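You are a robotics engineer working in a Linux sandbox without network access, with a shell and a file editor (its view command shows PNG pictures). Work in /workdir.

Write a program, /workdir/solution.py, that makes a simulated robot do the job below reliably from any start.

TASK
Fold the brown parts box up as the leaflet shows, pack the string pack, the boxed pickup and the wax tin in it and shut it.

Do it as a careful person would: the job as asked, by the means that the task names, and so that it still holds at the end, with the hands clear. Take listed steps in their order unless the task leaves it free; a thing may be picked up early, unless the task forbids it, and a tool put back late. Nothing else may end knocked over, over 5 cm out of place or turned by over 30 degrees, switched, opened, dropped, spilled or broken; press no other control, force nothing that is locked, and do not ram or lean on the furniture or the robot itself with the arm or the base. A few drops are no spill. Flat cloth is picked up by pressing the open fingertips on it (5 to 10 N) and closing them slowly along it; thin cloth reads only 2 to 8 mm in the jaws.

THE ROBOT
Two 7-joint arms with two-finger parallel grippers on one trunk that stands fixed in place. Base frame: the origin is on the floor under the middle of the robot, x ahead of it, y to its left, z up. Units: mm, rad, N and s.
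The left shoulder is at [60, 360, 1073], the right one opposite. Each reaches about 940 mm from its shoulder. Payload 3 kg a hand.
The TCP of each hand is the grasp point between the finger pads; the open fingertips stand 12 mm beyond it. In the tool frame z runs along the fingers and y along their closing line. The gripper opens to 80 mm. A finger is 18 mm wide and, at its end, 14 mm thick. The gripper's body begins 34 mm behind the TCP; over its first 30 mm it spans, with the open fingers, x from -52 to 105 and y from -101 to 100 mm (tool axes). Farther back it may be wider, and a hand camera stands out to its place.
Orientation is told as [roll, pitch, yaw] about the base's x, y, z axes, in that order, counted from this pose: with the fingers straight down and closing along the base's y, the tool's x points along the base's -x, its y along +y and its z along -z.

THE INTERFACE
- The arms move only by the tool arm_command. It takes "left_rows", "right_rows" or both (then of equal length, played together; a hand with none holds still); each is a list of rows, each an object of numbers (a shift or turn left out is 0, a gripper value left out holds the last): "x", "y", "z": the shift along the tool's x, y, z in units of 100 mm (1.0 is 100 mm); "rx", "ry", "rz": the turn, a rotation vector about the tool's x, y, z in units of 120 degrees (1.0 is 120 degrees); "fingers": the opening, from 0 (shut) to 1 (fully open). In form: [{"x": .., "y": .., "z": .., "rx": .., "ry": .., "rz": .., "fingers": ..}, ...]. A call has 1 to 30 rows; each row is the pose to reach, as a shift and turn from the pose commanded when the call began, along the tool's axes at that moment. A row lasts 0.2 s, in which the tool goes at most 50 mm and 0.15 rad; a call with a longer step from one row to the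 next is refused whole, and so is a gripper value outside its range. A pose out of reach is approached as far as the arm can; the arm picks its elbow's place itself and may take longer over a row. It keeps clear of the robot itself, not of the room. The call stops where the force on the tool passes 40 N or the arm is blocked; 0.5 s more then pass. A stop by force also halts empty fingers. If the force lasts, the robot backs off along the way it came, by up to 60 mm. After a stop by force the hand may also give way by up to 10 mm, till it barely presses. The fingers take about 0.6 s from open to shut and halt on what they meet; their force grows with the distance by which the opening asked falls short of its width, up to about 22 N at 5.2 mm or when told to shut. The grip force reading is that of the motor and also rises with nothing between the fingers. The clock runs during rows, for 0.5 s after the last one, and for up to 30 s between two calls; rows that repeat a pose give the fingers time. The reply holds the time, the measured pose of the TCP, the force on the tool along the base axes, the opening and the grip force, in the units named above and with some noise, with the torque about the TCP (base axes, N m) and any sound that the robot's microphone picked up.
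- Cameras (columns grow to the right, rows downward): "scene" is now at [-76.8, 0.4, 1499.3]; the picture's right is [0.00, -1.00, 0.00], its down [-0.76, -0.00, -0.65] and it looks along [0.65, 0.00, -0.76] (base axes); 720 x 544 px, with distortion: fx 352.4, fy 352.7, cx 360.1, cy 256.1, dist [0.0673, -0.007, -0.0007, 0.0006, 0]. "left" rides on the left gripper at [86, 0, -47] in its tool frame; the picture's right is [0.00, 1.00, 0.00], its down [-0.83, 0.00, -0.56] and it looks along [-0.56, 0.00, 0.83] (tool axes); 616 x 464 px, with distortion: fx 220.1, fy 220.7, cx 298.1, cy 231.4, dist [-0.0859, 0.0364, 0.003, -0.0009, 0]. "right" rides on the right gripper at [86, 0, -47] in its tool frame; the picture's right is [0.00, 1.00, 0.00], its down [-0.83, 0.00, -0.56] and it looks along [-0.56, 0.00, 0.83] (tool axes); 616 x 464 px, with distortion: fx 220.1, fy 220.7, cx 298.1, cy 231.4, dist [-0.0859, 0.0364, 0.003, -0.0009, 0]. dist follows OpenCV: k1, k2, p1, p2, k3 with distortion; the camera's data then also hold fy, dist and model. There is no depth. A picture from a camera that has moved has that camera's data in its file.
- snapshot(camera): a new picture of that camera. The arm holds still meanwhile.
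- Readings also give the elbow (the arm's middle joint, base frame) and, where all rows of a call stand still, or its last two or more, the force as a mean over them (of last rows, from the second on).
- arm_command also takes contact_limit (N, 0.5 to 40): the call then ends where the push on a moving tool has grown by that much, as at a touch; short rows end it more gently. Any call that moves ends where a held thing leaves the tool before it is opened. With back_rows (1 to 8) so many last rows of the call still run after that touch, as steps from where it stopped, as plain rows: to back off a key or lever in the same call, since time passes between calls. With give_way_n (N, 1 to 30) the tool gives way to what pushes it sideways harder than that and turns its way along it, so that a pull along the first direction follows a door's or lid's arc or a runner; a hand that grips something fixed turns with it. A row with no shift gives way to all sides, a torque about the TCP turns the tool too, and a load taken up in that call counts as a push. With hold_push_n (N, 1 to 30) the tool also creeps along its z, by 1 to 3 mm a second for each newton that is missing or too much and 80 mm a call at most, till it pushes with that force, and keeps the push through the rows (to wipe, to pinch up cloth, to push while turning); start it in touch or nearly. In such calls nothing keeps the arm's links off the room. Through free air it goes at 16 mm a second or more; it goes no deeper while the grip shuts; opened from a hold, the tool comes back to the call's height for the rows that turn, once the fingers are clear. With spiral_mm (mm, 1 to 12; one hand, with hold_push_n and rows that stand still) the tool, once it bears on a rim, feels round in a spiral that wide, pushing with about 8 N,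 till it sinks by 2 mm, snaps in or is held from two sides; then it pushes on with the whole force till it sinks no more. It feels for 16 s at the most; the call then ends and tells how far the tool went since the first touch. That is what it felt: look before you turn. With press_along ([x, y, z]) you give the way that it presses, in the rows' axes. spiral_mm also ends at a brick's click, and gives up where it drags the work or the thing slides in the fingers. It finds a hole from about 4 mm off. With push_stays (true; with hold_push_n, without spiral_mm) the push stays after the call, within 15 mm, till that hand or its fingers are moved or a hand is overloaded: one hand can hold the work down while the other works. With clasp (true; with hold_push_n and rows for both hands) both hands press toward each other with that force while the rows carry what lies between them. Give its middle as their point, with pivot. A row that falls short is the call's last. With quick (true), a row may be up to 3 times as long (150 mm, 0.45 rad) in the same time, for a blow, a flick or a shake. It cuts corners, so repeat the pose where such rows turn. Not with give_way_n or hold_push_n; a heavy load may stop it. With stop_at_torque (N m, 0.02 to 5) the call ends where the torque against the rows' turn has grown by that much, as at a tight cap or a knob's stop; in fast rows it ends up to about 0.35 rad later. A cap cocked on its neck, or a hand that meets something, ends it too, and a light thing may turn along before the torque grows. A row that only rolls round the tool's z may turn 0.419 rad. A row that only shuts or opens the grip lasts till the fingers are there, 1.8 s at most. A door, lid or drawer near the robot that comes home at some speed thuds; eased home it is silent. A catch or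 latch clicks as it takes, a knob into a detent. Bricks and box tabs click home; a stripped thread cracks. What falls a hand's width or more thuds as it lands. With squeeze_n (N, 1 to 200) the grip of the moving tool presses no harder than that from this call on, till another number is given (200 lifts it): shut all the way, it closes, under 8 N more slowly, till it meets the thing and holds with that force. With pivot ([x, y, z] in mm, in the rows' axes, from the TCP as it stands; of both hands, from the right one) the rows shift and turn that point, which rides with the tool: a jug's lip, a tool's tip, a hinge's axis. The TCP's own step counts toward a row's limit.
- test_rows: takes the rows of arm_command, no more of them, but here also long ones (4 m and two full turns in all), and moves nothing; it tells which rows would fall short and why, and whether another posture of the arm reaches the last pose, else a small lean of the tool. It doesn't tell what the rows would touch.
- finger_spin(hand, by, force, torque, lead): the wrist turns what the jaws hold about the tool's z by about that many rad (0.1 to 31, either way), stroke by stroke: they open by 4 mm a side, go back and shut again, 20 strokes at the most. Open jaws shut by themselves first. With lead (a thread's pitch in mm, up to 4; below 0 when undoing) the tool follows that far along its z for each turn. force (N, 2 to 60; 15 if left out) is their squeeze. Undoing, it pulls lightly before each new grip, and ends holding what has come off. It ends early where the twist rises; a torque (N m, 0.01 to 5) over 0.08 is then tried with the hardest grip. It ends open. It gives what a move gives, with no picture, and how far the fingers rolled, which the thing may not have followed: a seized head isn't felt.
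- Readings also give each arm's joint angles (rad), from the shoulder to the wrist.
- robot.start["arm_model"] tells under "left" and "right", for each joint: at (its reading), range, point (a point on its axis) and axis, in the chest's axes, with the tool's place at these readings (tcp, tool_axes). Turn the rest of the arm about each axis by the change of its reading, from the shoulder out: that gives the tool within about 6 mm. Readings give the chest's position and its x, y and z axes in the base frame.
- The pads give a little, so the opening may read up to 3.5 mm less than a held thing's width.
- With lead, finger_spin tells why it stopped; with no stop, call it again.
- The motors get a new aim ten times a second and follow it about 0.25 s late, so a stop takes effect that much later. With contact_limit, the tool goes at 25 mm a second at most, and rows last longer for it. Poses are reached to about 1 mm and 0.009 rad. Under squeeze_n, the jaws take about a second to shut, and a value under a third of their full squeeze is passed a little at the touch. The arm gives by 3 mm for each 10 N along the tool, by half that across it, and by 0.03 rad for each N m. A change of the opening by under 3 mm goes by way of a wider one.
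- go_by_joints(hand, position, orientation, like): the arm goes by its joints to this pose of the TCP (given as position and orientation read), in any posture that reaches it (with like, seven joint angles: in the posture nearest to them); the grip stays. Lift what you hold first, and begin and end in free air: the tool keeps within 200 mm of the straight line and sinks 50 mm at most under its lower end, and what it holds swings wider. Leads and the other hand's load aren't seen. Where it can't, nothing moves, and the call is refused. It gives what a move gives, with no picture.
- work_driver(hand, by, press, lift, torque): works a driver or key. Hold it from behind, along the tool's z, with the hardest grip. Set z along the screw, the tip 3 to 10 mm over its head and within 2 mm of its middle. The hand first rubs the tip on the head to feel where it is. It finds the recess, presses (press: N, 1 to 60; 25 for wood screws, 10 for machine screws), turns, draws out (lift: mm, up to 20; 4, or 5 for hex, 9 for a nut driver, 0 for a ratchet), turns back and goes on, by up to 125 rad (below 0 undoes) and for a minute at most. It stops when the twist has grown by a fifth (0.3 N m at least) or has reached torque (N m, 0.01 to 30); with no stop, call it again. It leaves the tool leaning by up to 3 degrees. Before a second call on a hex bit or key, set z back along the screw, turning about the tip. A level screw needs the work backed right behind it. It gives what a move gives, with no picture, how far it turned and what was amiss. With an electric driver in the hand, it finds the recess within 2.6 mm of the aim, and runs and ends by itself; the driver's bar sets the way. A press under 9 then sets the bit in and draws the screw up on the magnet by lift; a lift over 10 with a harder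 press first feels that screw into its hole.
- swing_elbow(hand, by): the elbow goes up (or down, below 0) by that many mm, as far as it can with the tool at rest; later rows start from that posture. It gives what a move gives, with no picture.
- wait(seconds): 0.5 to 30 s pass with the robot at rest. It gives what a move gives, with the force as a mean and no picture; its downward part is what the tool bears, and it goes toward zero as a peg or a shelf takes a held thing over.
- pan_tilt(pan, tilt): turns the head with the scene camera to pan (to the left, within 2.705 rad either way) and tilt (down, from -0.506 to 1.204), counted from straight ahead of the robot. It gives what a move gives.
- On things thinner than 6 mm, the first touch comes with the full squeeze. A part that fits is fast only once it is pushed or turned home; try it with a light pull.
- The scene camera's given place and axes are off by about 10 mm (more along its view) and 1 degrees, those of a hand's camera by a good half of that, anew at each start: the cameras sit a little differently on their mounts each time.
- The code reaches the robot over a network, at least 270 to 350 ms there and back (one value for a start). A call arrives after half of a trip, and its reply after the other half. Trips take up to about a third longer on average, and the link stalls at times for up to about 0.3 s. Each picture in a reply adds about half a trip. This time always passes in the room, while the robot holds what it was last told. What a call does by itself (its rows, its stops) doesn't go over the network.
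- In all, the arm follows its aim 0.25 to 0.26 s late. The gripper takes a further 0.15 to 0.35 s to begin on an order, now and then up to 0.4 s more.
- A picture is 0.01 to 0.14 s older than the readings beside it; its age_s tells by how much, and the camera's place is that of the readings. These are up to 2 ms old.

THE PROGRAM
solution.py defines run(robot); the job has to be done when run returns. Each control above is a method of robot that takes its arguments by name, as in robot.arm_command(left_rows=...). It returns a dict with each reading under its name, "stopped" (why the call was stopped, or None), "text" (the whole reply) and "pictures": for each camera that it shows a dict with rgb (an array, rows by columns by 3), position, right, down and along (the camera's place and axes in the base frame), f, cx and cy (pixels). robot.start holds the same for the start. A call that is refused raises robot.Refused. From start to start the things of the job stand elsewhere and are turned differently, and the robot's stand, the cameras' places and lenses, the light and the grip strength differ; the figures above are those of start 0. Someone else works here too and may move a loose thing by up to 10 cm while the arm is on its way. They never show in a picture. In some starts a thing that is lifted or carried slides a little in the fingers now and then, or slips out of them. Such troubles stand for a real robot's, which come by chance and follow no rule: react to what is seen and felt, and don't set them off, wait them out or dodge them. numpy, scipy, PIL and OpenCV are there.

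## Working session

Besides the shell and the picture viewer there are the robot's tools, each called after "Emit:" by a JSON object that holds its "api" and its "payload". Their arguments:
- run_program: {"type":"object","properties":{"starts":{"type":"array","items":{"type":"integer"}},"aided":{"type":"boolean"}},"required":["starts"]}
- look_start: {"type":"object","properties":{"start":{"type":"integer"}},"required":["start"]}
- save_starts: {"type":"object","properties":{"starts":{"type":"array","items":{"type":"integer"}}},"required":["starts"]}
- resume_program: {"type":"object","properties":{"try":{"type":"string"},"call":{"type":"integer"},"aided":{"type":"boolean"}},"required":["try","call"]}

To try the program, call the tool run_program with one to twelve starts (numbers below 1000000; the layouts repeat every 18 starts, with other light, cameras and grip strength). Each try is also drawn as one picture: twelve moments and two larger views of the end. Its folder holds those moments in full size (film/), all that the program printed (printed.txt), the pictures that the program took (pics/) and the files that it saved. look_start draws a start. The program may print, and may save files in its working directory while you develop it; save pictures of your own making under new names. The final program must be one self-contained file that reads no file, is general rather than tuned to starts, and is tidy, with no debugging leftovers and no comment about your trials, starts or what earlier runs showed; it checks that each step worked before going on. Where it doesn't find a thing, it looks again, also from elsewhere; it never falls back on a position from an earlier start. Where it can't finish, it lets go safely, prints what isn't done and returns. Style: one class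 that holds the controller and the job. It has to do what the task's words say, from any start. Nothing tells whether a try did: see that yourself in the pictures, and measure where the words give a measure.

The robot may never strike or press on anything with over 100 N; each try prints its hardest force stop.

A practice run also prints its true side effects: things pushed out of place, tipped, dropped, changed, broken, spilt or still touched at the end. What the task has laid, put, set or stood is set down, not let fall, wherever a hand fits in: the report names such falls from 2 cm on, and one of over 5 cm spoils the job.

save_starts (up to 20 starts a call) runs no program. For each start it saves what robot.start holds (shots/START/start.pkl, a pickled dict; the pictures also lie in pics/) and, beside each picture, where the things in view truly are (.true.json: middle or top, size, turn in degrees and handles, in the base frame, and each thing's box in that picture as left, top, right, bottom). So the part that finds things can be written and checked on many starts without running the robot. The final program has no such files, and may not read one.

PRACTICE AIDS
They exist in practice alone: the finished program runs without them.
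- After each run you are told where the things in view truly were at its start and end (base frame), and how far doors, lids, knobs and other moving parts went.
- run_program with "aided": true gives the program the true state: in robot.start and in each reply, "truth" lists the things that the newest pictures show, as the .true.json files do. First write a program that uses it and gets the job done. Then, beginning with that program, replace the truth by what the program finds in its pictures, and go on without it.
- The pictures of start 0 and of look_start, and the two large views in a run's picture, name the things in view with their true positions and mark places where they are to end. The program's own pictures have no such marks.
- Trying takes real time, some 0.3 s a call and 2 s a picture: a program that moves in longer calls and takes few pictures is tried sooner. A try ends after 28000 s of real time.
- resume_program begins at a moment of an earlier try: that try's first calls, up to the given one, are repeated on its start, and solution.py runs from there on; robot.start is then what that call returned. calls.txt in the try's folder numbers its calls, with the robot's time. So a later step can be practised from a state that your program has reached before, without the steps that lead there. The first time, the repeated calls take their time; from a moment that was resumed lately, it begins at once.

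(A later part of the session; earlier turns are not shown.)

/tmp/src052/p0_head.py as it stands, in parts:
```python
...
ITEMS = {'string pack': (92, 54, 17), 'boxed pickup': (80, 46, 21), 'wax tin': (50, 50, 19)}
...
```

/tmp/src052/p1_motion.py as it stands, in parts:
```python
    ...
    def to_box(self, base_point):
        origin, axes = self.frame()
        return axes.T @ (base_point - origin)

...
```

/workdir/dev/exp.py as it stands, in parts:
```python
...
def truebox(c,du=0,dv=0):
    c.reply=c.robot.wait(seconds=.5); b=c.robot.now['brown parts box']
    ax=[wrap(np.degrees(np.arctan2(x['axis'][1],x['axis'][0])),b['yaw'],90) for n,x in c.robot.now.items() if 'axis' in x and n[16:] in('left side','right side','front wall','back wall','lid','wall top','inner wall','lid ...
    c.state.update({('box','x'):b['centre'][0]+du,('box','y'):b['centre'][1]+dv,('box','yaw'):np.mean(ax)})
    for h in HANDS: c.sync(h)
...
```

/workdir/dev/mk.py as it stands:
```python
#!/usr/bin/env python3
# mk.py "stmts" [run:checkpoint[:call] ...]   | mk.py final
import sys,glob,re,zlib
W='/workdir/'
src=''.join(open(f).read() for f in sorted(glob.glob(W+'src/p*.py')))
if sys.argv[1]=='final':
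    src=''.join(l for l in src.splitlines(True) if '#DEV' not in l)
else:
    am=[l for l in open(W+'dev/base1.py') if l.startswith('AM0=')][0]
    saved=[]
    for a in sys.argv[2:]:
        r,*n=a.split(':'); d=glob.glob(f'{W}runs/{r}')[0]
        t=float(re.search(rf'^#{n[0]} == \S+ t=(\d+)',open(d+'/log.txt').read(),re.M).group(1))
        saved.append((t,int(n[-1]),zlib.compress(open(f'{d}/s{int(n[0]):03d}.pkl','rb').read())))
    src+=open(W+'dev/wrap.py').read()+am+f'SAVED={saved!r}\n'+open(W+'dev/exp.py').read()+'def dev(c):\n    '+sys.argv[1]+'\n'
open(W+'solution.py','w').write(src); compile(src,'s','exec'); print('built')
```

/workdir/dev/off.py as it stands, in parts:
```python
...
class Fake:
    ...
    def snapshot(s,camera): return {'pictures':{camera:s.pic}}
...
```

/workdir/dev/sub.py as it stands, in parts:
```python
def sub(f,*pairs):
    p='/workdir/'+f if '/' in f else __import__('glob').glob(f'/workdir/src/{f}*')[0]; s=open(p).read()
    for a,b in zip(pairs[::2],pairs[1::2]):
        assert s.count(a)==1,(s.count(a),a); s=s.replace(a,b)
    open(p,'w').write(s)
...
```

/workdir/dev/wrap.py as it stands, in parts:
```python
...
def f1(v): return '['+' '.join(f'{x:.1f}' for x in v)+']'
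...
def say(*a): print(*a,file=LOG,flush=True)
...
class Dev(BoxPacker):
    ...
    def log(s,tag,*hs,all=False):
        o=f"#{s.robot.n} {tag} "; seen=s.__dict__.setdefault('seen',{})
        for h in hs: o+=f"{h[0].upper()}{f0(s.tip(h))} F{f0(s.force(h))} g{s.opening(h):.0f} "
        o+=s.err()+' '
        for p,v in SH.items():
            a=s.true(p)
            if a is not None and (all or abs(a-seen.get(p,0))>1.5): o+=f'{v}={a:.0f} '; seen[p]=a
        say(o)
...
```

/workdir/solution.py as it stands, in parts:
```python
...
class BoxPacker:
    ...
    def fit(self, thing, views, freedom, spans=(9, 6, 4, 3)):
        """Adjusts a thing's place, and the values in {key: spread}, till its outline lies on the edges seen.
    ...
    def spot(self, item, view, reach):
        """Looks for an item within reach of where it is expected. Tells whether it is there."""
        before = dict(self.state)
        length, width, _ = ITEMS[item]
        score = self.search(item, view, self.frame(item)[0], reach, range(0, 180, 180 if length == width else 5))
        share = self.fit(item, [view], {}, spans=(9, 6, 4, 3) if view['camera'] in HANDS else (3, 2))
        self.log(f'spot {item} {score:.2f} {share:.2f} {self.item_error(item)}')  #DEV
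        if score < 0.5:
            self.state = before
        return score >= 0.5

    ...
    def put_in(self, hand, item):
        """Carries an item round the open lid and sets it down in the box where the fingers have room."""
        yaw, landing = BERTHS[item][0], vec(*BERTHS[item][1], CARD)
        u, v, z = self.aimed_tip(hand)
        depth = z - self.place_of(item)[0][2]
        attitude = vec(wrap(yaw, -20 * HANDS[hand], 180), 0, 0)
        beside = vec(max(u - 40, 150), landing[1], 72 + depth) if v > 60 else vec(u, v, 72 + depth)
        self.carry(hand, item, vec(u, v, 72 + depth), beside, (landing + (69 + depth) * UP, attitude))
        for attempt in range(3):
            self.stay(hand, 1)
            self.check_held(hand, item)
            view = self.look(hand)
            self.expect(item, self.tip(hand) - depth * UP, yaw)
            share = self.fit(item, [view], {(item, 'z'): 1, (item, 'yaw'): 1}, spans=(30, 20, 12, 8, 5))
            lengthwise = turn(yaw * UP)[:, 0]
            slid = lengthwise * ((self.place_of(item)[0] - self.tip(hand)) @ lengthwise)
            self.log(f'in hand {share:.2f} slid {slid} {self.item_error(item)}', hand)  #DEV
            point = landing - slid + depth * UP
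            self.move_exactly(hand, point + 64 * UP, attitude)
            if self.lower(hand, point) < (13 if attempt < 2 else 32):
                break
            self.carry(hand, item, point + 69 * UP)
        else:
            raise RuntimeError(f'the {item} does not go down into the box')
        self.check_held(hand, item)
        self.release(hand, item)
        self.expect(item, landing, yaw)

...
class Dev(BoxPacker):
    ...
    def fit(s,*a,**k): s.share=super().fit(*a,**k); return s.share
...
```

View /workdir/pics/a.png

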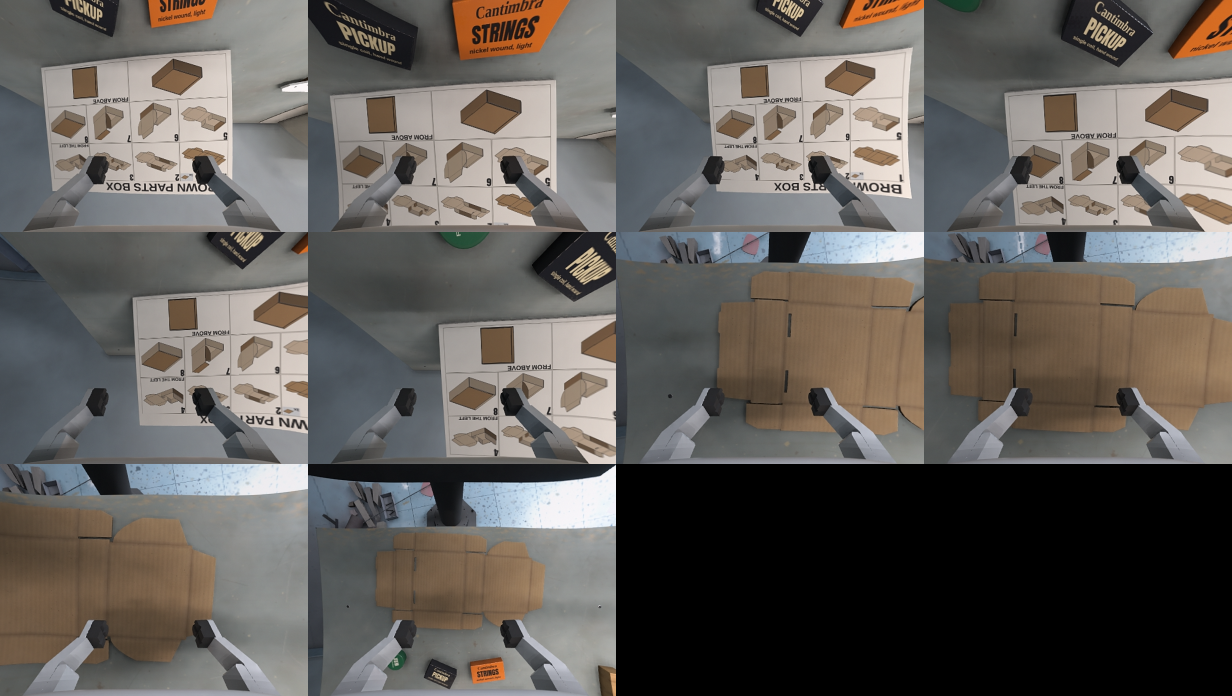

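```bash
cd /workdir && cat dev/sub.py && cat > /tmp/e.py <<'E'
from sub import *
sub('p4',"        share = self.fit(item, [view], {}, spans","        self.fit(item, [view], {}, spans",
 "{score:.2f} {share:.2f}","{score:.2f} {self.share:.2f}",
 "            share = self.fit(item, [view], {(item, 'z')","            self.fit(item, [view], {(item, 'z')",
 "in hand {share:.2f}","in hand {self.share:.2f}")
E
dev/py /tmp/e.py && dev/mk.py final && cp -r src dev/src056 && (python3 -m pyflakes solution.py || true) && awk 'length>120{print FILENAME":"FNR": "length}' solution.py && wc -l solution.py
```

```text
def sub(f,*pairs):
    p='/workdir/'+f if '/' in f else __import__('glob').glob(f'/workdir/src/{f}*')[0]; s=open(p).read()
    for a,b in zip(pairs[::2],pairs[1::2]):
        assert s.count(a)==1,(s.count(a),a); s=s.replace(a,b)
    open(p,'w').write(s)
def method(f,text):
    """replace whole methods by name"""
    import re
    p=__import__('glob').glob(f'/workdir/src/{f}*')[0]; s=open(p).read(); text=text.strip('\n')+'\n'
    name=re.search(r'def (\w+)',text).group(1)
    m=re.search(r'^    def '+name+r'\(.*?\n(?=\n    def |\n    # -----|\n?\Z)',s,re.S|re.M); assert m,name
    open(p,'w').write(s[:m.start()]+text+s[m.end():])
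built
solution.py:66: 132
solution.py:67: 125
solution.py:883: 125
solution.py:1018: 123
solution.py:1032: 121
solution.py:1096: 122
solution.py:1238: 124
1361 solution.py
python3.13: No module named pyflakes
```

Emit:
{"api": "run_program", "payload": {"starts": [36,39,40,41]}}

```text
start 36: the program ran to its end; ended at 1234 s after 597 calls; force stops 0; side effects: none; picture: runs/057_start36/film.png
truly, at the start (base frame, mm): brown parts box middle [541.0, -18.0, 741.0], turned -22.0 degrees; string pack middle [767.0, 162.0, 748.0], turned 90.0 degrees; brown parts box inside top [542.0, -16.0, 743.0], turned -22.0 degrees; boxed pickup middle [743.0, -154.0, 750.0], turned 36.0 degrees; wax tin middle [755.0, 13.0, 749.0], turned 170.0 degrees; brown parts box left lid wing middle [526.0, 195.0, 741.0], turned to 0.0 degrees (shut 90.0, open 0.0); brown parts box right front ear middle [602.0, -148.0, 741.0], turned to -0.0 degrees (shut 90.0, open 0.0); brown parts box inner wall middle [483.0, -158.0, 741.0], turned to 0.0 degrees (shut 90.0, open 0.0); brown parts box left back ear middle [480.0, 111.0, 741.0], turned to 0.0 degrees (shut 90.0, open 0.0); brown parts box lid middle [613.0, 156.0, 741.0], turned to -0.0 degrees (shut 90.0, open 0.0); brown parts box wall top middle [494.0, -132.0, 741.0], turned to -0.0 degrees (shut 90.0, open 0.0); brown parts box front wall middle [505.0, -107.0, 741.0], turned to -0.0 degrees (shut 90.0, open 0.0); brown parts box lid flap middle [646.0, 235.0, 741.0], turned to 0.0 degrees (shut 90.0, open 0.0); brown parts box back wall middle [578.0, 71.0, 741.0], turned to -0.0 degrees (shut 90.0, open 0.0); brown parts box left side middle [443.0, 23.0, 741.0], turned to -0.0 degrees (shut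 90.0, open 0.0); brown parts box right side middle [640.0, -58.0, 741.0], turned to -0.0 degrees (shut 90.0, open 0.0)
truly, at the end (base frame, mm): brown parts box inside top [532.0, 22.0, 743.0], turned 7.0 degrees; brown parts box back wall middle [524.0, 93.0, 766.0], turned to 87.7 degrees (shut 90.0, open 0.0); brown parts box wall top middle [541.0, -47.0, 791.0], turned to 89.7 degrees (shut 90.0, open 0.0); brown parts box front wall middle [541.0, -51.0, 766.0], turned to 89.4 degrees (shut 90.0, open 0.0); brown parts box inner wall middle [540.0, -44.0, 766.0], turned to 89.5 degrees (shut 90.0, open 0.0); pin block middle [768.0, 565.0, 749.0], turned -90.0 degrees; brown parts box lid middle [532.0, 28.0, 788.0], turned to 94.7 degrees (shut 90.0, open 0.0); brown parts box left lid wing middle [455.0, 16.0, 769.0], turned to 90.0 degrees (shut 90.0, open 0.0); brown parts box left side middle [451.0, 11.0, 766.0], turned to 89.6 degrees (shut 90.0, open 0.0); brown parts box right side middle [614.0, 30.0, 766.0], turned to 89.6 degrees (shut 90.0, open 0.0)
truly, parts that move: brown parts box left lid wing turns from 90 (shut) to 0 (open) degrees: 0 at the start, 0 to 163.8 on the way, 90 at the end; brown parts box right front ear turns from 90 (shut) to 0 (open) degrees: -0 at the start, -12.1 to 144.2 on the way, 89.6 at the end; brown parts box inner wall turns from 90 (shut) to 0 (open) degrees: 0 at the start, 0 to 124.3 on the way, 89.5 at the end; brown parts box left back ear turns from 90 (shut) to 0 (open) degrees: 0 at the start, -7.8 to 167.4 on the way, 89.4 at the end; brown parts box lid turns from 90 (shut) to 0 (open) degrees: -0 at the start, -0.5 to 94.7 on the way, 94.7 at the end; brown parts box wall top turns from 90 (shut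) to 0 (open) degrees: -0 at the start, -0.2 to 91.3 on the way, 89.7 at the end; brown parts box front wall turns from 90 (shut) to 0 (open) degrees: -0 at the start, -0.2 to 92.5 on the way, 89.4 at the end; brown parts box lid flap turns from 90 (shut) to 0 (open) degrees: 0 at the start, 0 to 103.6 on the way, 85 at the end
The box is folded, packed and shut.

start 39: the program ran to its end; ended at 1304 s after 643 calls; force stops 0; side effects: none; picture: runs/057_start39/film.png
truly, at the start (base frame, mm): brown parts box middle [488.0, -1.0, 741.0], turned -3.0 degrees; string pack middle [741.0, 136.0, 748.0], turned 98.0 degrees; brown parts box inside top [488.0, 1.0, 743.0], turned -3.0 degrees; boxed pickup middle [748.0, 3.0, 750.0], turned 65.0 degrees; wax tin middle [707.0, -123.0, 749.0], turned -172.0 degrees; brown parts box right lid wing middle [592.0, 185.0, 741.0], turned to 0.0 degrees (shut 90.0, open 0.0); brown parts box lid flap middle [500.0, 273.0, 741.0], turned to 0.0 degrees (shut 90.0, open 0.0); brown parts box right front ear middle [589.0, -103.0, 741.0], turned to -0.0 degrees (shut 90.0, open 0.0); brown parts box lid middle [496.0, 186.0, 741.0], turned to -0.0 degrees (shut 90.0, open 0.0); brown parts box right back ear middle [598.0, 90.0, 741.0], turned to 0.0 degrees (shut 90.0, open 0.0); brown parts box inner wall middle [481.0, -152.0, 741.0], turned to 0.0 degrees (shut 90.0, open 0.0); brown parts box wall top middle [482.0, -125.0, 741.0], turned to -0.0 degrees (shut 90.0, open 0.0); brown parts box front wall middle [483.0, -97.0, 741.0], turned to -0.0 degrees (shut 90.0, open 0.0); brown parts box back wall middle [492.0, 95.0, 741.0], turned to -0.0 degrees (shut 90.0, open 0.0); locating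 pin middle [746.0, 465.0, 762.0], turned 90.0 degrees; brown parts box right side middle [594.0, -6.0, 741.0], turned to -0.0 degrees (shut 90.0, open 0.0)
truly, at the end (base frame, mm): brown parts box inside top [532.0, 11.0, 743.0], turned 7.0 degrees; brown parts box back wall middle [523.0, 82.0, 766.0], turned to 87.5 degrees (shut 90.0, open 0.0); pin block middle [768.0, 465.0, 749.0], turned -90.0 degrees; brown parts box wall top middle [541.0, -59.0, 791.0], turned to 89.4 degrees (shut 90.0, open 0.0); brown parts box front wall middle [541.0, -62.0, 766.0], turned to 89.4 degrees (shut 90.0, open 0.0); brown parts box inner wall middle [540.0, -55.0, 766.0], turned to 89.7 degrees (shut 90.0, open 0.0); brown parts box lid middle [531.0, 16.0, 788.0], turned to 94.4 degrees (shut 90.0, open 0.0); brown parts box left lid wing middle [456.0, 5.0, 770.0], turned to 90.8 degrees (shut 90.0, open 0.0); brown parts box left side middle [451.0, -1.0, 766.0], turned to 89.6 degrees (shut 90.0, open 0.0)
truly, parts that move: brown parts box right lid wing turns from 90 (shut) to 0 (open) degrees: 0 at the start, 0 to 164.9 on the way, 90.8 at the end; brown parts box lid flap turns from 90 (shut) to 0 (open) degrees: 0 at the start, 0 to 102.5 on the way, 85.3 at the end; brown parts box right front ear turns from 90 (shut) to 0 (open) degrees: -0 at the start, -11.2 to 143.5 on the way, 89.6 at the end; brown parts box lid turns from 90 (shut) to 0 (open) degrees: -0 at the start, -0.6 to 94.4 on the way, 94.4 at the end; brown parts box right back ear turns from 90 (shut) to 0 (open) degrees: 0 at the start, -11.1 to 165.4 on the way, 89.5 at the end; brown parts box inner wall turns from 90 (shut) to 0 (open) degrees: 0 at the start, 0 to 124.1 on the way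, 89.7 at the end; brown parts box wall top turns from 90 (shut) to 0 (open) degrees: -0 at the start, -0.2 to 91.4 on the way, 89.4 at the end; brown parts box front wall turns from 90 (shut) to 0 (open) degrees: -0 at the start, -0.2 to 91.7 on the way, 89.4 at the end
shut: the flap stands on the front wall
The box is folded, packed and shut.

start 40: the program ran to its end; ended at 1283 s after 611 calls; force stops 0; side effects: none; picture: runs/057_start40/film.png
truly, at the start (base frame, mm): brown parts box middle [473.0, -51.0, 741.0], turned -14.0 degrees; string pack middle [712.0, 135.0, 748.0], turned 108.0 degrees; brown parts box inside top [473.0, -50.0, 743.0], turned -14.0 degrees; boxed pickup middle [727.0, -18.0, 750.0], turned -118.0 degrees; wax tin middle [648.0, -260.0, 749.0], turned -150.0 degrees; brown parts box lid flap middle [539.0, 214.0, 741.0], turned to 0.0 degrees (shut 90.0, open 0.0); brown parts box right lid wing middle [612.0, 110.0, 741.0], turned to 0.0 degrees (shut 90.0, open 0.0); brown parts box lid middle [518.0, 130.0, 741.0], turned to -0.0 degrees (shut 90.0, open 0.0); brown parts box inner wall middle [436.0, -199.0, 741.0], turned to 0.0 degrees (shut 90.0, open 0.0); brown parts box right back ear middle [599.0, 16.0, 741.0], turned to 0.0 degrees (shut 90.0, open 0.0); brown parts box right front ear middle [552.0, -172.0, 741.0], turned to -0.0 degrees (shut 90.0, open 0.0); brown parts box wall top middle [443.0, -172.0, 741.0], turned to -0.0 degrees (shut 90.0, open 0.0); brown parts box left lid wing middle [426.0, 156.0, 741.0], turned to 0.0 degrees (shut 90.0, open 0.0); brown parts box back wall middle [496.0, 42.0, 741.0], turned to -0.0 degrees (shut 90.0, open 0.0); brown parts box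 front wall middle [449.0, -145.0, 741.0], turned to -0.0 degrees (shut 90.0, open 0.0); brown parts box left back ear middle [393.0, 67.0, 741.0], turned to 0.0 degrees (shut 90.0, open 0.0)
truly, at the end (base frame, mm): brown parts box middle [514.0, 13.0, 741.0], turned 7.0 degrees; brown parts box inside top [514.0, 15.0, 743.0], turned 7.0 degrees; brown parts box back wall middle [505.0, 85.0, 766.0], turned to 87.5 degrees (shut 90.0, open 0.0); pin block middle [768.0, 465.0, 749.0], turned -90.0 degrees; brown parts box wall top middle [522.0, -55.0, 791.0], turned to 89.9 degrees (shut 90.0, open 0.0); brown parts box front wall middle [523.0, -58.0, 766.0], turned to 89.4 degrees (shut 90.0, open 0.0); brown parts box inner wall middle [522.0, -51.0, 766.0], turned to 89.3 degrees (shut 90.0, open 0.0); brown parts box lid middle [513.0, 20.0, 788.0], turned to 94.2 degrees (shut 90.0, open 0.0); brown parts box left lid wing middle [437.0, 8.0, 770.0], turned to 90.4 degrees (shut 90.0, open 0.0); brown parts box left side middle [433.0, 3.0, 766.0], turned to 89.5 degrees (shut 90.0, open 0.0); brown parts box right side middle [595.0, 23.0, 766.0], turned to 89.5 degrees (shut 90.0, open 0.0)
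truly, parts that move: brown parts box lid flap turns from 90 (shut) to 0 (open) degrees: 0 at the start, 0 to 101.6 on the way, 85.5 at the end; brown parts box right lid wing turns from 90 (shut) to 0 (open) degrees: 0 at the start, 0 to 166.1 on the way, 91.3 at the end; brown parts box lid turns from 90 (shut) to 0 (open) degrees: -0 at the start, -0.5 to 94.2 on the way, 94.2 at the end; brown parts box inner wall turns from 90 (shut) to 0 (open) degrees: 0 at the start, 0 to 123.9 on the way, 89.3 at the end; brown parts box right back ear turns from 90 (shut) to 0 (open) degrees: 0 at the start, -10.7 to 167.6 on the way, 89.5 at the end; brown parts box right front ear turns from 90 (shut) to 0 (open) degrees: -0 at the start, -10.8 to 142.1 on the way, 89.6 at the end; brown parts box wall top turns from 90 (shut) to 0 (open) degrees: -0 at the start, -0.2 to 91.4 on the way, 89.9 at the end; brown parts box left lid wing turns from 90 (shut) to 0 (open) degrees: 0 at the start, 0 to 164.6 on the way, 90.4 at the end
pack wax tin: the wax tin is not between the fingers
The box is folded, packed and shut.

start 41: the program ran to its end; ended at 1272 s after 604 calls; force stops 0; side effects: none; picture: runs/057_start41/film.png
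truly, at the start (base frame, mm): brown parts box middle [510.0, 81.0, 741.0], turned 21.0 degrees; string pack middle [689.0, 239.0, 748.0], turned 123.0 degrees; brown parts box inside top [509.0, 83.0, 743.0], turned 21.0 degrees; boxed pickup middle [717.0, 80.0, 750.0], turned -74.0 degrees; wax tin middle [605.0, -152.0, 749.0], turned -4.0 degrees; brown parts box right lid wing middle [532.0, 293.0, 741.0], turned to 0.0 degrees (shut 90.0, open 0.0); brown parts box lid middle [444.0, 256.0, 741.0], turned to 0.0 degrees (shut 90.0, open 0.0); brown parts box right back ear middle [575.0, 208.0, 741.0], turned to 0.0 degrees (shut 90.0, open 0.0); brown parts box back wall middle [476.0, 171.0, 741.0], turned to -0.0 degrees (shut 90.0, open 0.0); brown parts box lid flap middle [413.0, 337.0, 741.0], turned to 0.0 degrees (shut 90.0, open 0.0); brown parts box inner wall middle [563.0, -61.0, 741.0], turned to 0.0 degrees (shut 90.0, open 0.0); brown parts box left lid wing middle [353.0, 225.0, 741.0], turned to 0.0 degrees (shut 90.0, open 0.0); brown parts box wall top middle [554.0, -35.0, 741.0], turned to -0.0 degrees (shut 90.0, open 0.0); brown parts box right side middle [609.0, 118.0, 741.0], turned to -0.0 degrees (shut 90.0, open 0.0); brown parts box left back ear middle [377.0, 133.0, 741.0], turned to 0.0 degrees (shut 90.0, open 0.0); brown parts box front wall middle [544.0, -9.0, 741.0], turned to -0.0 degrees (shut 90.0, open 0.0)
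truly, at the end (base frame, mm): brown parts box inside top [496.0, 25.0, 743.0], turned 7.0 degrees; brown parts box back wall middle [487.0, 96.0, 766.0], turned to 87.6 degrees (shut 90.0, open 0.0); pin block middle [768.0, 515.0, 749.0], turned -90.0 degrees; brown parts box wall top middle [504.0, -44.0, 791.0], turned to 90.1 degrees (shut 90.0, open 0.0); brown parts box front wall middle [505.0, -48.0, 766.0], turned to 89.4 degrees (shut 90.0, open 0.0); brown parts box lid middle [495.0, 31.0, 787.0], turned to 95.0 degrees (shut 90.0, open 0.0); brown parts box inner wall middle [504.0, -41.0, 766.0], turned to 89.0 degrees (shut 90.0, open 0.0); brown parts box left lid wing middle [419.0, 19.0, 769.0], turned to 91.8 degrees (shut 90.0, open 0.0); brown parts box right side middle [577.0, 34.0, 766.0], turned to 89.7 degrees (shut 90.0, open 0.0); brown parts box left side middle [415.0, 14.0, 766.0], turned to 89.7 degrees (shut 90.0, open 0.0)
truly, parts that move: brown parts box right lid wing turns from 90 (shut) to 0 (open) degrees: 0 at the start, 0 to 165.4 on the way, 91.2 at the end; brown parts box lid turns from 90 (shut) to 0 (open) degrees: 0 at the start, -0.5 to 95 on the way, 95 at the end; brown parts box right back ear turns from 90 (shut) to 0 (open) degrees: 0 at the start, -9.5 to 166.3 on the way, 89.5 at the end; brown parts box back wall turns from 90 (shut) to 0 (open) degrees: -0 at the start, -1.1 to 90.6 on the way, 87.6 at the end; brown parts box lid flap turns from 90 (shut) to 0 (open) degrees: 0 at the start, 0 to 105 on the way, 84.6 at the end; brown parts box inner wall turns from 90 (shut) to 0 (open) degrees: 0 at the start, 0 to 124.3 on the way, 89 at the end; brown parts box left lid wing turns from 90 (shut) to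 0 (open) degrees: 0 at the start, -0.1 to 167 on the way, 91.8 at the end; brown parts box wall top turns from 90 (shut) to 0 (open) degrees: -0 at the start, -0.2 to 91.7 on the way, 90.1 at the end
The box is folded, packed and shut.
```

```bash
cd /workdir && cp solution.py dev/fallback_057.py && tail -62 runs/057_start39/calls.txt | cut -c1-200; grep -E '==|tipped|down|palm' runs/056_start20/log.txt | cut -c1-220
```

```text
582 1198.1 s arm_command
583 1199.2 s arm_command
584 1200.8 s arm_command
585 1202.0 s arm_command
586 1203.6 s arm_command
587 1205.0 s arm_command
588 1206.0 s arm_command
589 1208.5 s arm_command
590 1209.9 s arm_command
591 1211.3 s arm_command
592 1213.9 s arm_command
593 1215.7 s go_by_joints
594 1217.1 s arm_command
595 1219.9 s arm_command
596 1221.8 s go_by_joints
597 1222.8 s arm_command
598 1225.6 s arm_command
599 1227.4 s go_by_joints
600 1228.8 s arm_command
601 1231.4 s arm_command
602 1233.5 s go_by_joints
603 1233.8 s snapshot
604 1234.4 s snapshot
605 1237.1 s arm_command
606 1238.8 s arm_command
607 1241.8 s arm_command
608 1243.0 s arm_command
609 1244.1 s arm_command
610 1245.3 s arm_command
611 1248.1 s arm_command
612 1252.0 s arm_command
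613 1253.2 s arm_command
614 1256.4 s arm_command
615 1258.4 s arm_command
616 1259.9 s arm_command
617 1260.2 s snapshot
618 1262.0 s arm_command
619 1262.3 s snapshot
620 1263.6 s arm_command
621 1264.8 s arm_command
622 1266.1 s arm_command
623 1269.1 s arm_command
624 1271.1 s arm_command
625 1272.6 s arm_command
626 1274.4 s arm_command
627 1275.4 s arm_command
628 1277.1 s arm_command
629 1278.3 s arm_command
630 1279.5 s arm_command
631 1284.8 s arm_command
632 1286.0 s arm_command
633 1288.5 s arm_command
634 1289.9 s arm_command
635 1292.1 s arm_command
636 1293.5 s arm_command
637 1295.9 s go_by_joints
638 1296.2 s snapshot
639 1296.8 s snapshot
640 1298.6 s arm_command
641 1299.6 s arm_command
642 1302.5 s arm_command
643 1304.2 s go_by_joints
#43 == survey t=81 real=55 J=0.32l4 box[0.2 0.5]y-0.3 Ns=0 Fs=0 NFe=0 FBe=0 F=0 T=-0 I=-0 B=0 Lid=-0 Fw=0 Fl=0 
#82 == fold_near_side t=157 real=129 J=0.32l4 box[0.2 1.9]y-0.3 Ns=78 Fs=1 NFe=-1 FBe=0 F=0 T=0 I=0 B=0 Lid=-0 Nw=-0 Fw=0 Fl=0 
#105 == square_up t=197 real=163 J=0.32l4 box[-0.2 1.0]y-0.3 Ns=78 Fs=1 NFe=-1 NBe=-1 FBe=0 F=0 T=0 I=0 B=0 Lid=-0 Nw=0 Fw=0 Fl=0 
#147 == fold_far_side t=280 real=233 J=0.14l7 box[0.5 -0.0]y-0.4 Ns=77 Fs=79 NFe=-1 NBe=-1 FBe=-1 F=0 T=0 I=0 B=-0 Lid=0 Nw=0 Fw=0 Fl=-0 
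#180 == fold_front_ears t=365 real=315 J=0.32l4 box[0.0 -0.1]y-0.4 Ns=71 Fs=76 NFe=76 NBe=-1 FBe=-1 F=0 T=0 I=0 B=-0 Lid=0 Nw=0 Fw=0 Fl=0 
#229 == fold_back_ears t=486 real=435 J=0.21l4 box[1.1 0.2]y-0.3 Ns=77 Fs=78 NFe=76 NBe=94 FBe=92 F=0 T=-0 I=0 B=-0 Lid=0 Nw=0 Fw=0 Fl=0 
#264 == raise_front_wall t=553 real=492 J=0.25l4 box[1.8 -2.4]y-0.7 Ns=68 Fs=75 NFe=76 NBe=94 FBe=92 F=42 T=4 I=33 B=0 Lid=-0 Nw=0 Fw=0 Fl=0 
#325 == lock_front_wall t=697 real=612 J=0.25l4 box[1.5 2.8]y-0.4 Ns=89 Fs=89 NFe=90 NBe=92 FBe=91 F=89 T=87 I=92 B=0 Lid=-0 Nw=0 Fw=0 Fl=0 
#363 == fold_near_wing t=769 real=665 J=0.32l4 box[-2.3 -0.8]y0.3 Ns=89 Fs=89 NFe=90 NBe=92 FBe=91 F=89 T=87 B=-0 Lid=0 Nw=91 Fw=2 Fl=0 
#405 == fold_far_wing t=856 real=735 J=0.32l4 box[-0.1 -2.1]y-0.4 Ns=89 Fs=89 NFe=90 NBe=92 FBe=91 F=89 T=87 B=-0 Lid=0 Nw=91 Fw=92 Fl=0 
#444 == crease_flap t=927 real=792 J=0.29l4 box[-0.4 -0.2]y-0.2 Ns=89 Fs=89 NFe=90 NBe=92 FBe=91 F=89 T=87 B=-0 Lid=0 Nw=91 Fw=92 Fl=50 
#451 tipped L[-1 92 144] F[-1 1 2] g10 box[-0.1 77.8]y-0.5t85 I=94 B=84 
#453 down L[0 -69 23] F[1 -0 0] g20 box[1.4 -0.2]y0.2 T=85 B=34 
#455 palm L[-0 -69 6] F[-0 0 0] g20 box[1.4 -0.2]y0.2 
#456 palm L[2 -72 5] F[-5 3 30] g20 box[2.3 -1.4]y0.2t2 T=91 I=89 
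#466 == raise_back_wall t=976 real=827 J=0.01l2 box[1.3 0.1]y-0.1 Ns=89 Fs=89 NFe=90 NBe=92 FBe=90 F=89 T=90 B=33 Lid=-0 Nw=91 Fw=92 Fl=49 
#488 down L[-20 6 14] F[-0 -0 0] g52 box[1.7 -0.2]y-0.3 
#505 == pack_string_pack t=1047 real=887 J=0.32l4 box[1.7 0.1]y-0.2 Ns=89 Fs=89 NBe=92 FBe=90 F=89 T=90 I=89 B=33 Lid=-0 Nw=91 Fw=92 Fl=49 
#524 down L[30 12 9] F[1 -0 -0] g46 box[0.9 -0.0]y-0.3 
#542 == pack_boxed_pickup t=1116 real=944 J=0.32l4 box[0.8 -0.7]y-0.3 Ns=89 Fs=89 NFe=90 NBe=92 FBe=88 F=89 T=90 B=33 Lid=-0 Nw=91 Fw=92 Fl=49 
#561 down R[27 -20 9] F[1 0 0] g48 box[1.2 -0.2]y-0.5 
#571 == pack_wax_tin t=1168 real=986 J=0.25r7 box[1.8 0.5]y-0.4 Ns=89 Fs=89 NFe=90 NBe=92 FBe=88 F=89 T=90 B=33 Lid=-0 Nw=91 Fw=92 Fl=49 
#619 == shut t=1257 real=1069 J=0.31r4 box[0.9 1.4]y-0.6 Ns=89 Fs=89 NBe=90 FBe=90 F=89 T=90 I=90 B=88 Lid=95 Nw=91 Fw=92 Fl=85 
```

```bash
cd /workdir && cat >> dev/exp.py <<'E'
def peek(c):
    truebox(c); c.log('peek','left','right',all=True)
    for cam in ('left','right','scene'):
        c.robot.snapshot(camera=cam); c.log(cam,all=True)
        for n,x in c.robot.now.items():
            if n in ITEMS or 'flap' in n or 'wing' in n: say(n,f1(c.to_box(np.array(x['centre']))),x.get('tilt'),x.get('yaw'))
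E
dev/mk.py "c.robot.snapshot(camera='right'); c.robot.snapshot(camera='left'); c.robot.snapshot(camera='scene'); say([(n,x.get('centre'),x.get('now'),x.get('yaw'),x.get('tilt')) for n,x in c.robot.T.items()]); say(c.robot.wait(seconds=.5)['text'])"
```

```text
built
```

Emit:
{"api": "resume_program", "payload": {"try": "057_start39", "call": 589, "aided": true}}

```text
start 39: the program ran to its end; ended at 1212 s after 4 calls; force stops 0; side effects: order lid is still touched; picture: runs/058_start39/film.png
truly, at the start (base frame, mm): brown parts box middle [488.0, -1.0, 741.0], turned -3.0 degrees; string pack middle [741.0, 136.0, 748.0], turned 98.0 degrees; brown parts box inside top [488.0, 1.0, 743.0], turned -3.0 degrees; boxed pickup middle [748.0, 3.0, 750.0], turned 65.0 degrees; wax tin middle [707.0, -123.0, 749.0], turned -172.0 degrees; brown parts box right lid wing middle [592.0, 185.0, 741.0], turned to 0.0 degrees (shut 90.0, open 0.0); brown parts box lid flap middle [500.0, 273.0, 741.0], turned to 0.0 degrees (shut 90.0, open 0.0); brown parts box right front ear middle [589.0, -103.0, 741.0], turned to -0.0 degrees (shut 90.0, open 0.0); brown parts box lid middle [496.0, 186.0, 741.0], turned to -0.0 degrees (shut 90.0, open 0.0); brown parts box right back ear middle [598.0, 90.0, 741.0], turned to 0.0 degrees (shut 90.0, open 0.0); brown parts box inner wall middle [481.0, -152.0, 741.0], turned to 0.0 degrees (shut 90.0, open 0.0); brown parts box wall top middle [482.0, -125.0, 741.0], turned to -0.0 degrees (shut 90.0, open 0.0); brown parts box front wall middle [483.0, -97.0, 741.0], turned to -0.0 degrees (shut 90.0, open 0.0); brown parts box back wall middle [492.0, 95.0, 741.0], turned to -0.0 degrees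 (shut 90.0, open 0.0); locating pin middle [746.0, 465.0, 762.0], turned 90.0 degrees; brown parts box right side middle [594.0, -6.0, 741.0], turned to -0.0 degrees (shut 90.0, open 0.0)
truly, at the end (base frame, mm): brown parts box middle [533.0, 11.0, 741.0], turned 7.0 degrees; brown parts box lid middle [532.0, 23.0, 810.0], turned to 77.2 degrees (shut 90.0, open 0.0); brown parts box back wall middle [524.0, 84.0, 766.0], turned to 85.7 degrees (shut 90.0, open 0.0); brown parts box left back ear middle [470.0, 72.0, 766.0], turned to 89.3 degrees (shut 90.0, open 0.0); brown parts box right lid wing middle [609.0, 24.0, 793.0], turned to 91.2 degrees (shut 90.0, open 0.0); brown parts box left lid wing middle [457.0, 5.0, 793.0], turned to 91.8 degrees (shut 90.0, open 0.0); brown parts box left side middle [452.0, 1.0, 766.0], turned to 89.3 degrees (shut 90.0, open 0.0); brown parts box lid flap middle [540.0, -46.0, 810.0], turned to 89.7 degrees (shut 90.0, open 0.0); brown parts box wall top middle [542.0, -57.0, 791.0], turned to 90.1 degrees (shut 90.0, open 0.0); brown parts box inner wall middle [541.0, -53.0, 766.0], turned to 89.0 degrees (shut 90.0, open 0.0); brown parts box front wall middle [542.0, -60.0, 766.0], turned to 89.4 degrees (shut 90.0, open 0.0); brown parts box left front ear middle [490.0, -63.0, 766.0], turned to 89.6 degrees (shut 90.0, open 0.0); leaflet middle [930.0, 54.0, 873.0], turned -84.0 degrees
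truly, parts that move: brown parts box right lid wing turns from 90 (shut) to 0 (open) degrees: 0 at the start, 0 to 164.7 on the way, 91.2 at the end; brown parts box lid flap turns from 90 (shut) to 0 (open) degrees: 0 at the start, 0 to 97.6 on the way, 89.7 at the end; brown parts box right front ear turns from 90 (shut) to 0 (open) degrees: -0 at the start, -10.4 to 144.4 on the way, 89.6 at the end; brown parts box lid turns from 90 (shut) to 0 (open) degrees: -0 at the start, -0.4 to 77.2 on the way, 77.2 at the end; brown parts box right back ear turns from 90 (shut) to 0 (open) degrees: 0 at the start, -10.4 to 167.5 on the way, 89.3 at the end; brown parts box inner wall turns from 90 (shut) to 0 (open) degrees: 0 at the start, 0 to 122.7 on the way, 89 at the end; brown parts box wall top turns from 90 (shut) to 0 (open) degrees: -0 at the start, -0.2 to 91.6 on the way, 90.1 at the end; brown parts box front wall turns from 90 (shut) to 0 (open) degrees: -0 at the start, -0.2 to 92.4 on the way, 89.4 at the end
```

```bash
cd /workdir && tail -22 runs/058_start39/log.txt | grep -E 'position|contact' ; for s in 29 28 19 34; do echo "# $s"; grep -E 'slid \[.*\] box|ready|tucked|past|on face|both|entered|eased|left it|pressed' runs/056_start$s/log.txt | cut -c1-170; done
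```

```text
left_position: [528.5, 64.7, 806.3]
left_contact_force: [-0.9, 0.1, 1.6]
right_position: [450.3, -398.4, 953.1]
right_contact_force: [0.8, 0.1, 0.1]
chest position: [-0.0, -0.1, 1073.0]
# 29
#626 slid [1.1 8.2 0. ] box[-0.6 -0.4]y0.0 
#628 slid [1.  9.6 0. ] box[0.0 -1.2]y0.2 
#631 ready L[1 47 53] F[0 1 0] g76 R[0 -119 87] F[-0 -0 -0] g0 box[0.0 -1.2]y0.2 
#632 tucked L[1 47 53] F[0 1 1] g76 R[1 -70 60] F[0 -2 0] g0 box[0.0 -1.2]y0.2 B=88 Lid=66 Fl=96 
#633 past L[2 46 52] F[-0 2 7] g77 R[1 -70 59] F[-0 -2 -3] g0 box[0.0 -1.2]y0.2 Fl=100 
#634 on face L[2 47 50] F[0 3 5] g77 R[2 -67 69] F[-2 -4 -0] g0 box[0.0 -1.2]y0.2 Lid=70 
#635 both L[1 45 45] F[-1 2 2] g76 R[1 -67 55] F[-0 -1 0] g0 box[-0.5 1.0]y0.2 NBe=89 B=86 Lid=80 Fl=93 
#636 entered L[1 45 45] F[0 1 2] g76 R[1 -67 55] F[0 1 -0] g0 box[-0.5 1.0]y0.2 
#637 eased L[1 45 45] F[-1 1 3] g76 R[1 -75 55] F[0 -0 1] g0 box[-0.5 1.0]y0.2 
#638 left it L[1 45 45] F[-1 2 3] g76 R[0 -146 66] F[-0 -1 0] g0 box[-0.5 1.0]y0.2 
#640 pressed L[1 42 45] F[1 1 2] g76 box[-0.5 1.0]y0.2 B=88 Lid=94 
# 28
#624 slid [2.7 7.5 0. ] box[2.4 -0.4]y0.1 
#626 slid [2.8 8.8 0. ] box[1.3 -0.9]y0.2 
#629 ready L[5 47 54] F[-1 1 1] g77 R[0 -120 88] F[1 -0 -0] g0 box[1.3 -0.9]y0.2 
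#630 tucked L[6 48 54] F[1 2 2] g76 R[1 -69 61] F[-0 -2 1] g0 box[2.3 -1.0]y0.2 Fl=98 
#631 past L[6 46 54] F[-2 3 6] g77 R[1 -69 60] F[-0 -3 -2] g0 box[2.3 -1.0]y-0.3 Lid=64 Fl=102 
#632 on face L[5 46 51] F[1 2 1] g76 R[2 -67 70] F[1 -2 0] g0 box[2.3 -1.0]y0.2 B=89 Lid=70 
#633 both L[5 46 47] F[1 3 2] g76 R[2 -67 56] F[-1 0 -1] g0 box[2.7 2.0]y-0.9 NBe=89 B=86 Lid=79 Fl=93 
#634 entered L[5 45 45] F[2 0 2] g76 R[2 -67 56] F[-0 -0 0] g0 box[2.7 2.0]y-0.9 Lid=81 
#635 eased L[5 45 45] F[0 0 2] g76 R[1 -75 56] F[0 1 0] g0 box[2.7 2.0]y-0.9 
#636 left it L[5 45 45] F[0 1 2] g76 R[1 -146 66] F[-0 -1 0] g0 box[2.7 2.0]y-0.9 
#638 pressed L[5 42 46] F[1 1 2] g76 box[2.6 1.0]y-0.9 B=88 Lid=94 
# 19
#604 slid [0.1 6.3 0. ] box[0.6 -0.9]y0.2 
#606 slid [ 0.6  7.5 -0. ] box[-0.0 -0.6]y0.2 
#609 ready L[-1 45 56] F[0 0 1] g76 R[0 -119 85] F[-0 1 0] g0 box[-0.0 -0.6]y0.2 
#610 tucked L[-1 45 57] F[-1 3 2] g75 R[1 -70 59] F[0 -3 -0] g0 box[-0.0 -0.6]y0.2 Fl=96 
#611 past L[0 44 55] F[1 3 7] g76 R[0 -70 58] F[0 -3 -3] g0 box[0.8 -1.7]y-0.3 Lid=65 Fl=100 
#612 on face L[-0 44 52] F[0 1 1] g76 R[2 -67 66] F[0 -3 -0] g0 box[0.8 -1.7]y0.2 B=88 Lid=71 Fl=104 
#613 both L[0 44 48] F[-0 2 1] g76 R[1 -68 55] F[-0 -0 1] g0 box[1.1 0.3]y-0.3 B=86 Lid=79 Fl=93 
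#614 entered L[0 42 47] F[0 1 1] g76 R[1 -68 55] F[0 0 0] g0 box[1.1 0.3]y-0.3 Lid=82 
#615 eased L[0 42 47] F[1 1 1] g76 R[1 -75 55] F[1 1 0] g0 box[1.1 0.3]y-0.3 
#616 left it L[0 43 47] F[-0 1 1] g76 R[1 -144 65] F[-1 0 1] g0 box[1.1 0.3]y-0.3 
#618 pressed L[0 40 46] F[0 1 1] g75 box[1.0 -0.7]y-0.3 B=88 Lid=94 
# 34
#618 slid [2. 6. 0.] box[-0.9 -1.5]y-0.0 
#620 slid [1.9 6.8 0. ] box[-1.0 -0.7]y0.0 
#623 ready L[3 47 57] F[-0 1 2] g76 R[-1 -120 85] F[-0 1 0] g0 box[-1.0 -0.7]y0.0 
#624 tucked L[3 47 57] F[-2 2 2] g76 R[-1 -68 59] F[-1 -2 -0] g0 box[-1.0 -0.7]y0.0 Fl=100 
#625 past L[4 46 56] F[-2 3 7] g76 R[-1 -68 58] F[-0 -3 -2] g0 box[-0.1 -1.8]y-0.6 Lid=64 Fl=103 
#626 on face L[4 46 57] F[-2 4 6] g76 R[-1 -66 67] F[-1 -2 -3] g0 box[-0.1 -1.8]y-0.6 Fl=108 
#627 both L[3 45 49] F[-2 3 2] g76 R[0 -67 55] F[-0 -2 0] g0 box[-0.1 -1.8]y-0.6 B=87 Lid=78 Fl=102 
#628 entered L[3 45 48] F[-0 1 2] g76 R[0 -67 55] F[-1 -4 0] g0 box[-0.1 -1.8]y-0.6 NBe=90 Lid=81 
#629 eased L[3 44 48] F[-0 3 2] g76 R[-0 -74 55] F[1 -0 -1] g0 box[-0.1 -1.8]y-0.6 Fl=93 
#630 left it L[3 44 48] F[-0 1 2] g76 R[-1 -144 65] F[-1 -0 -0] g0 box[-0.1 -1.8]y-0.6 
#632 pressed L[2 42 47] F[-0 0 0] g76 box[-0.2 -2.8]y-0.6 B=88 Lid=93 Fl=87 
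```

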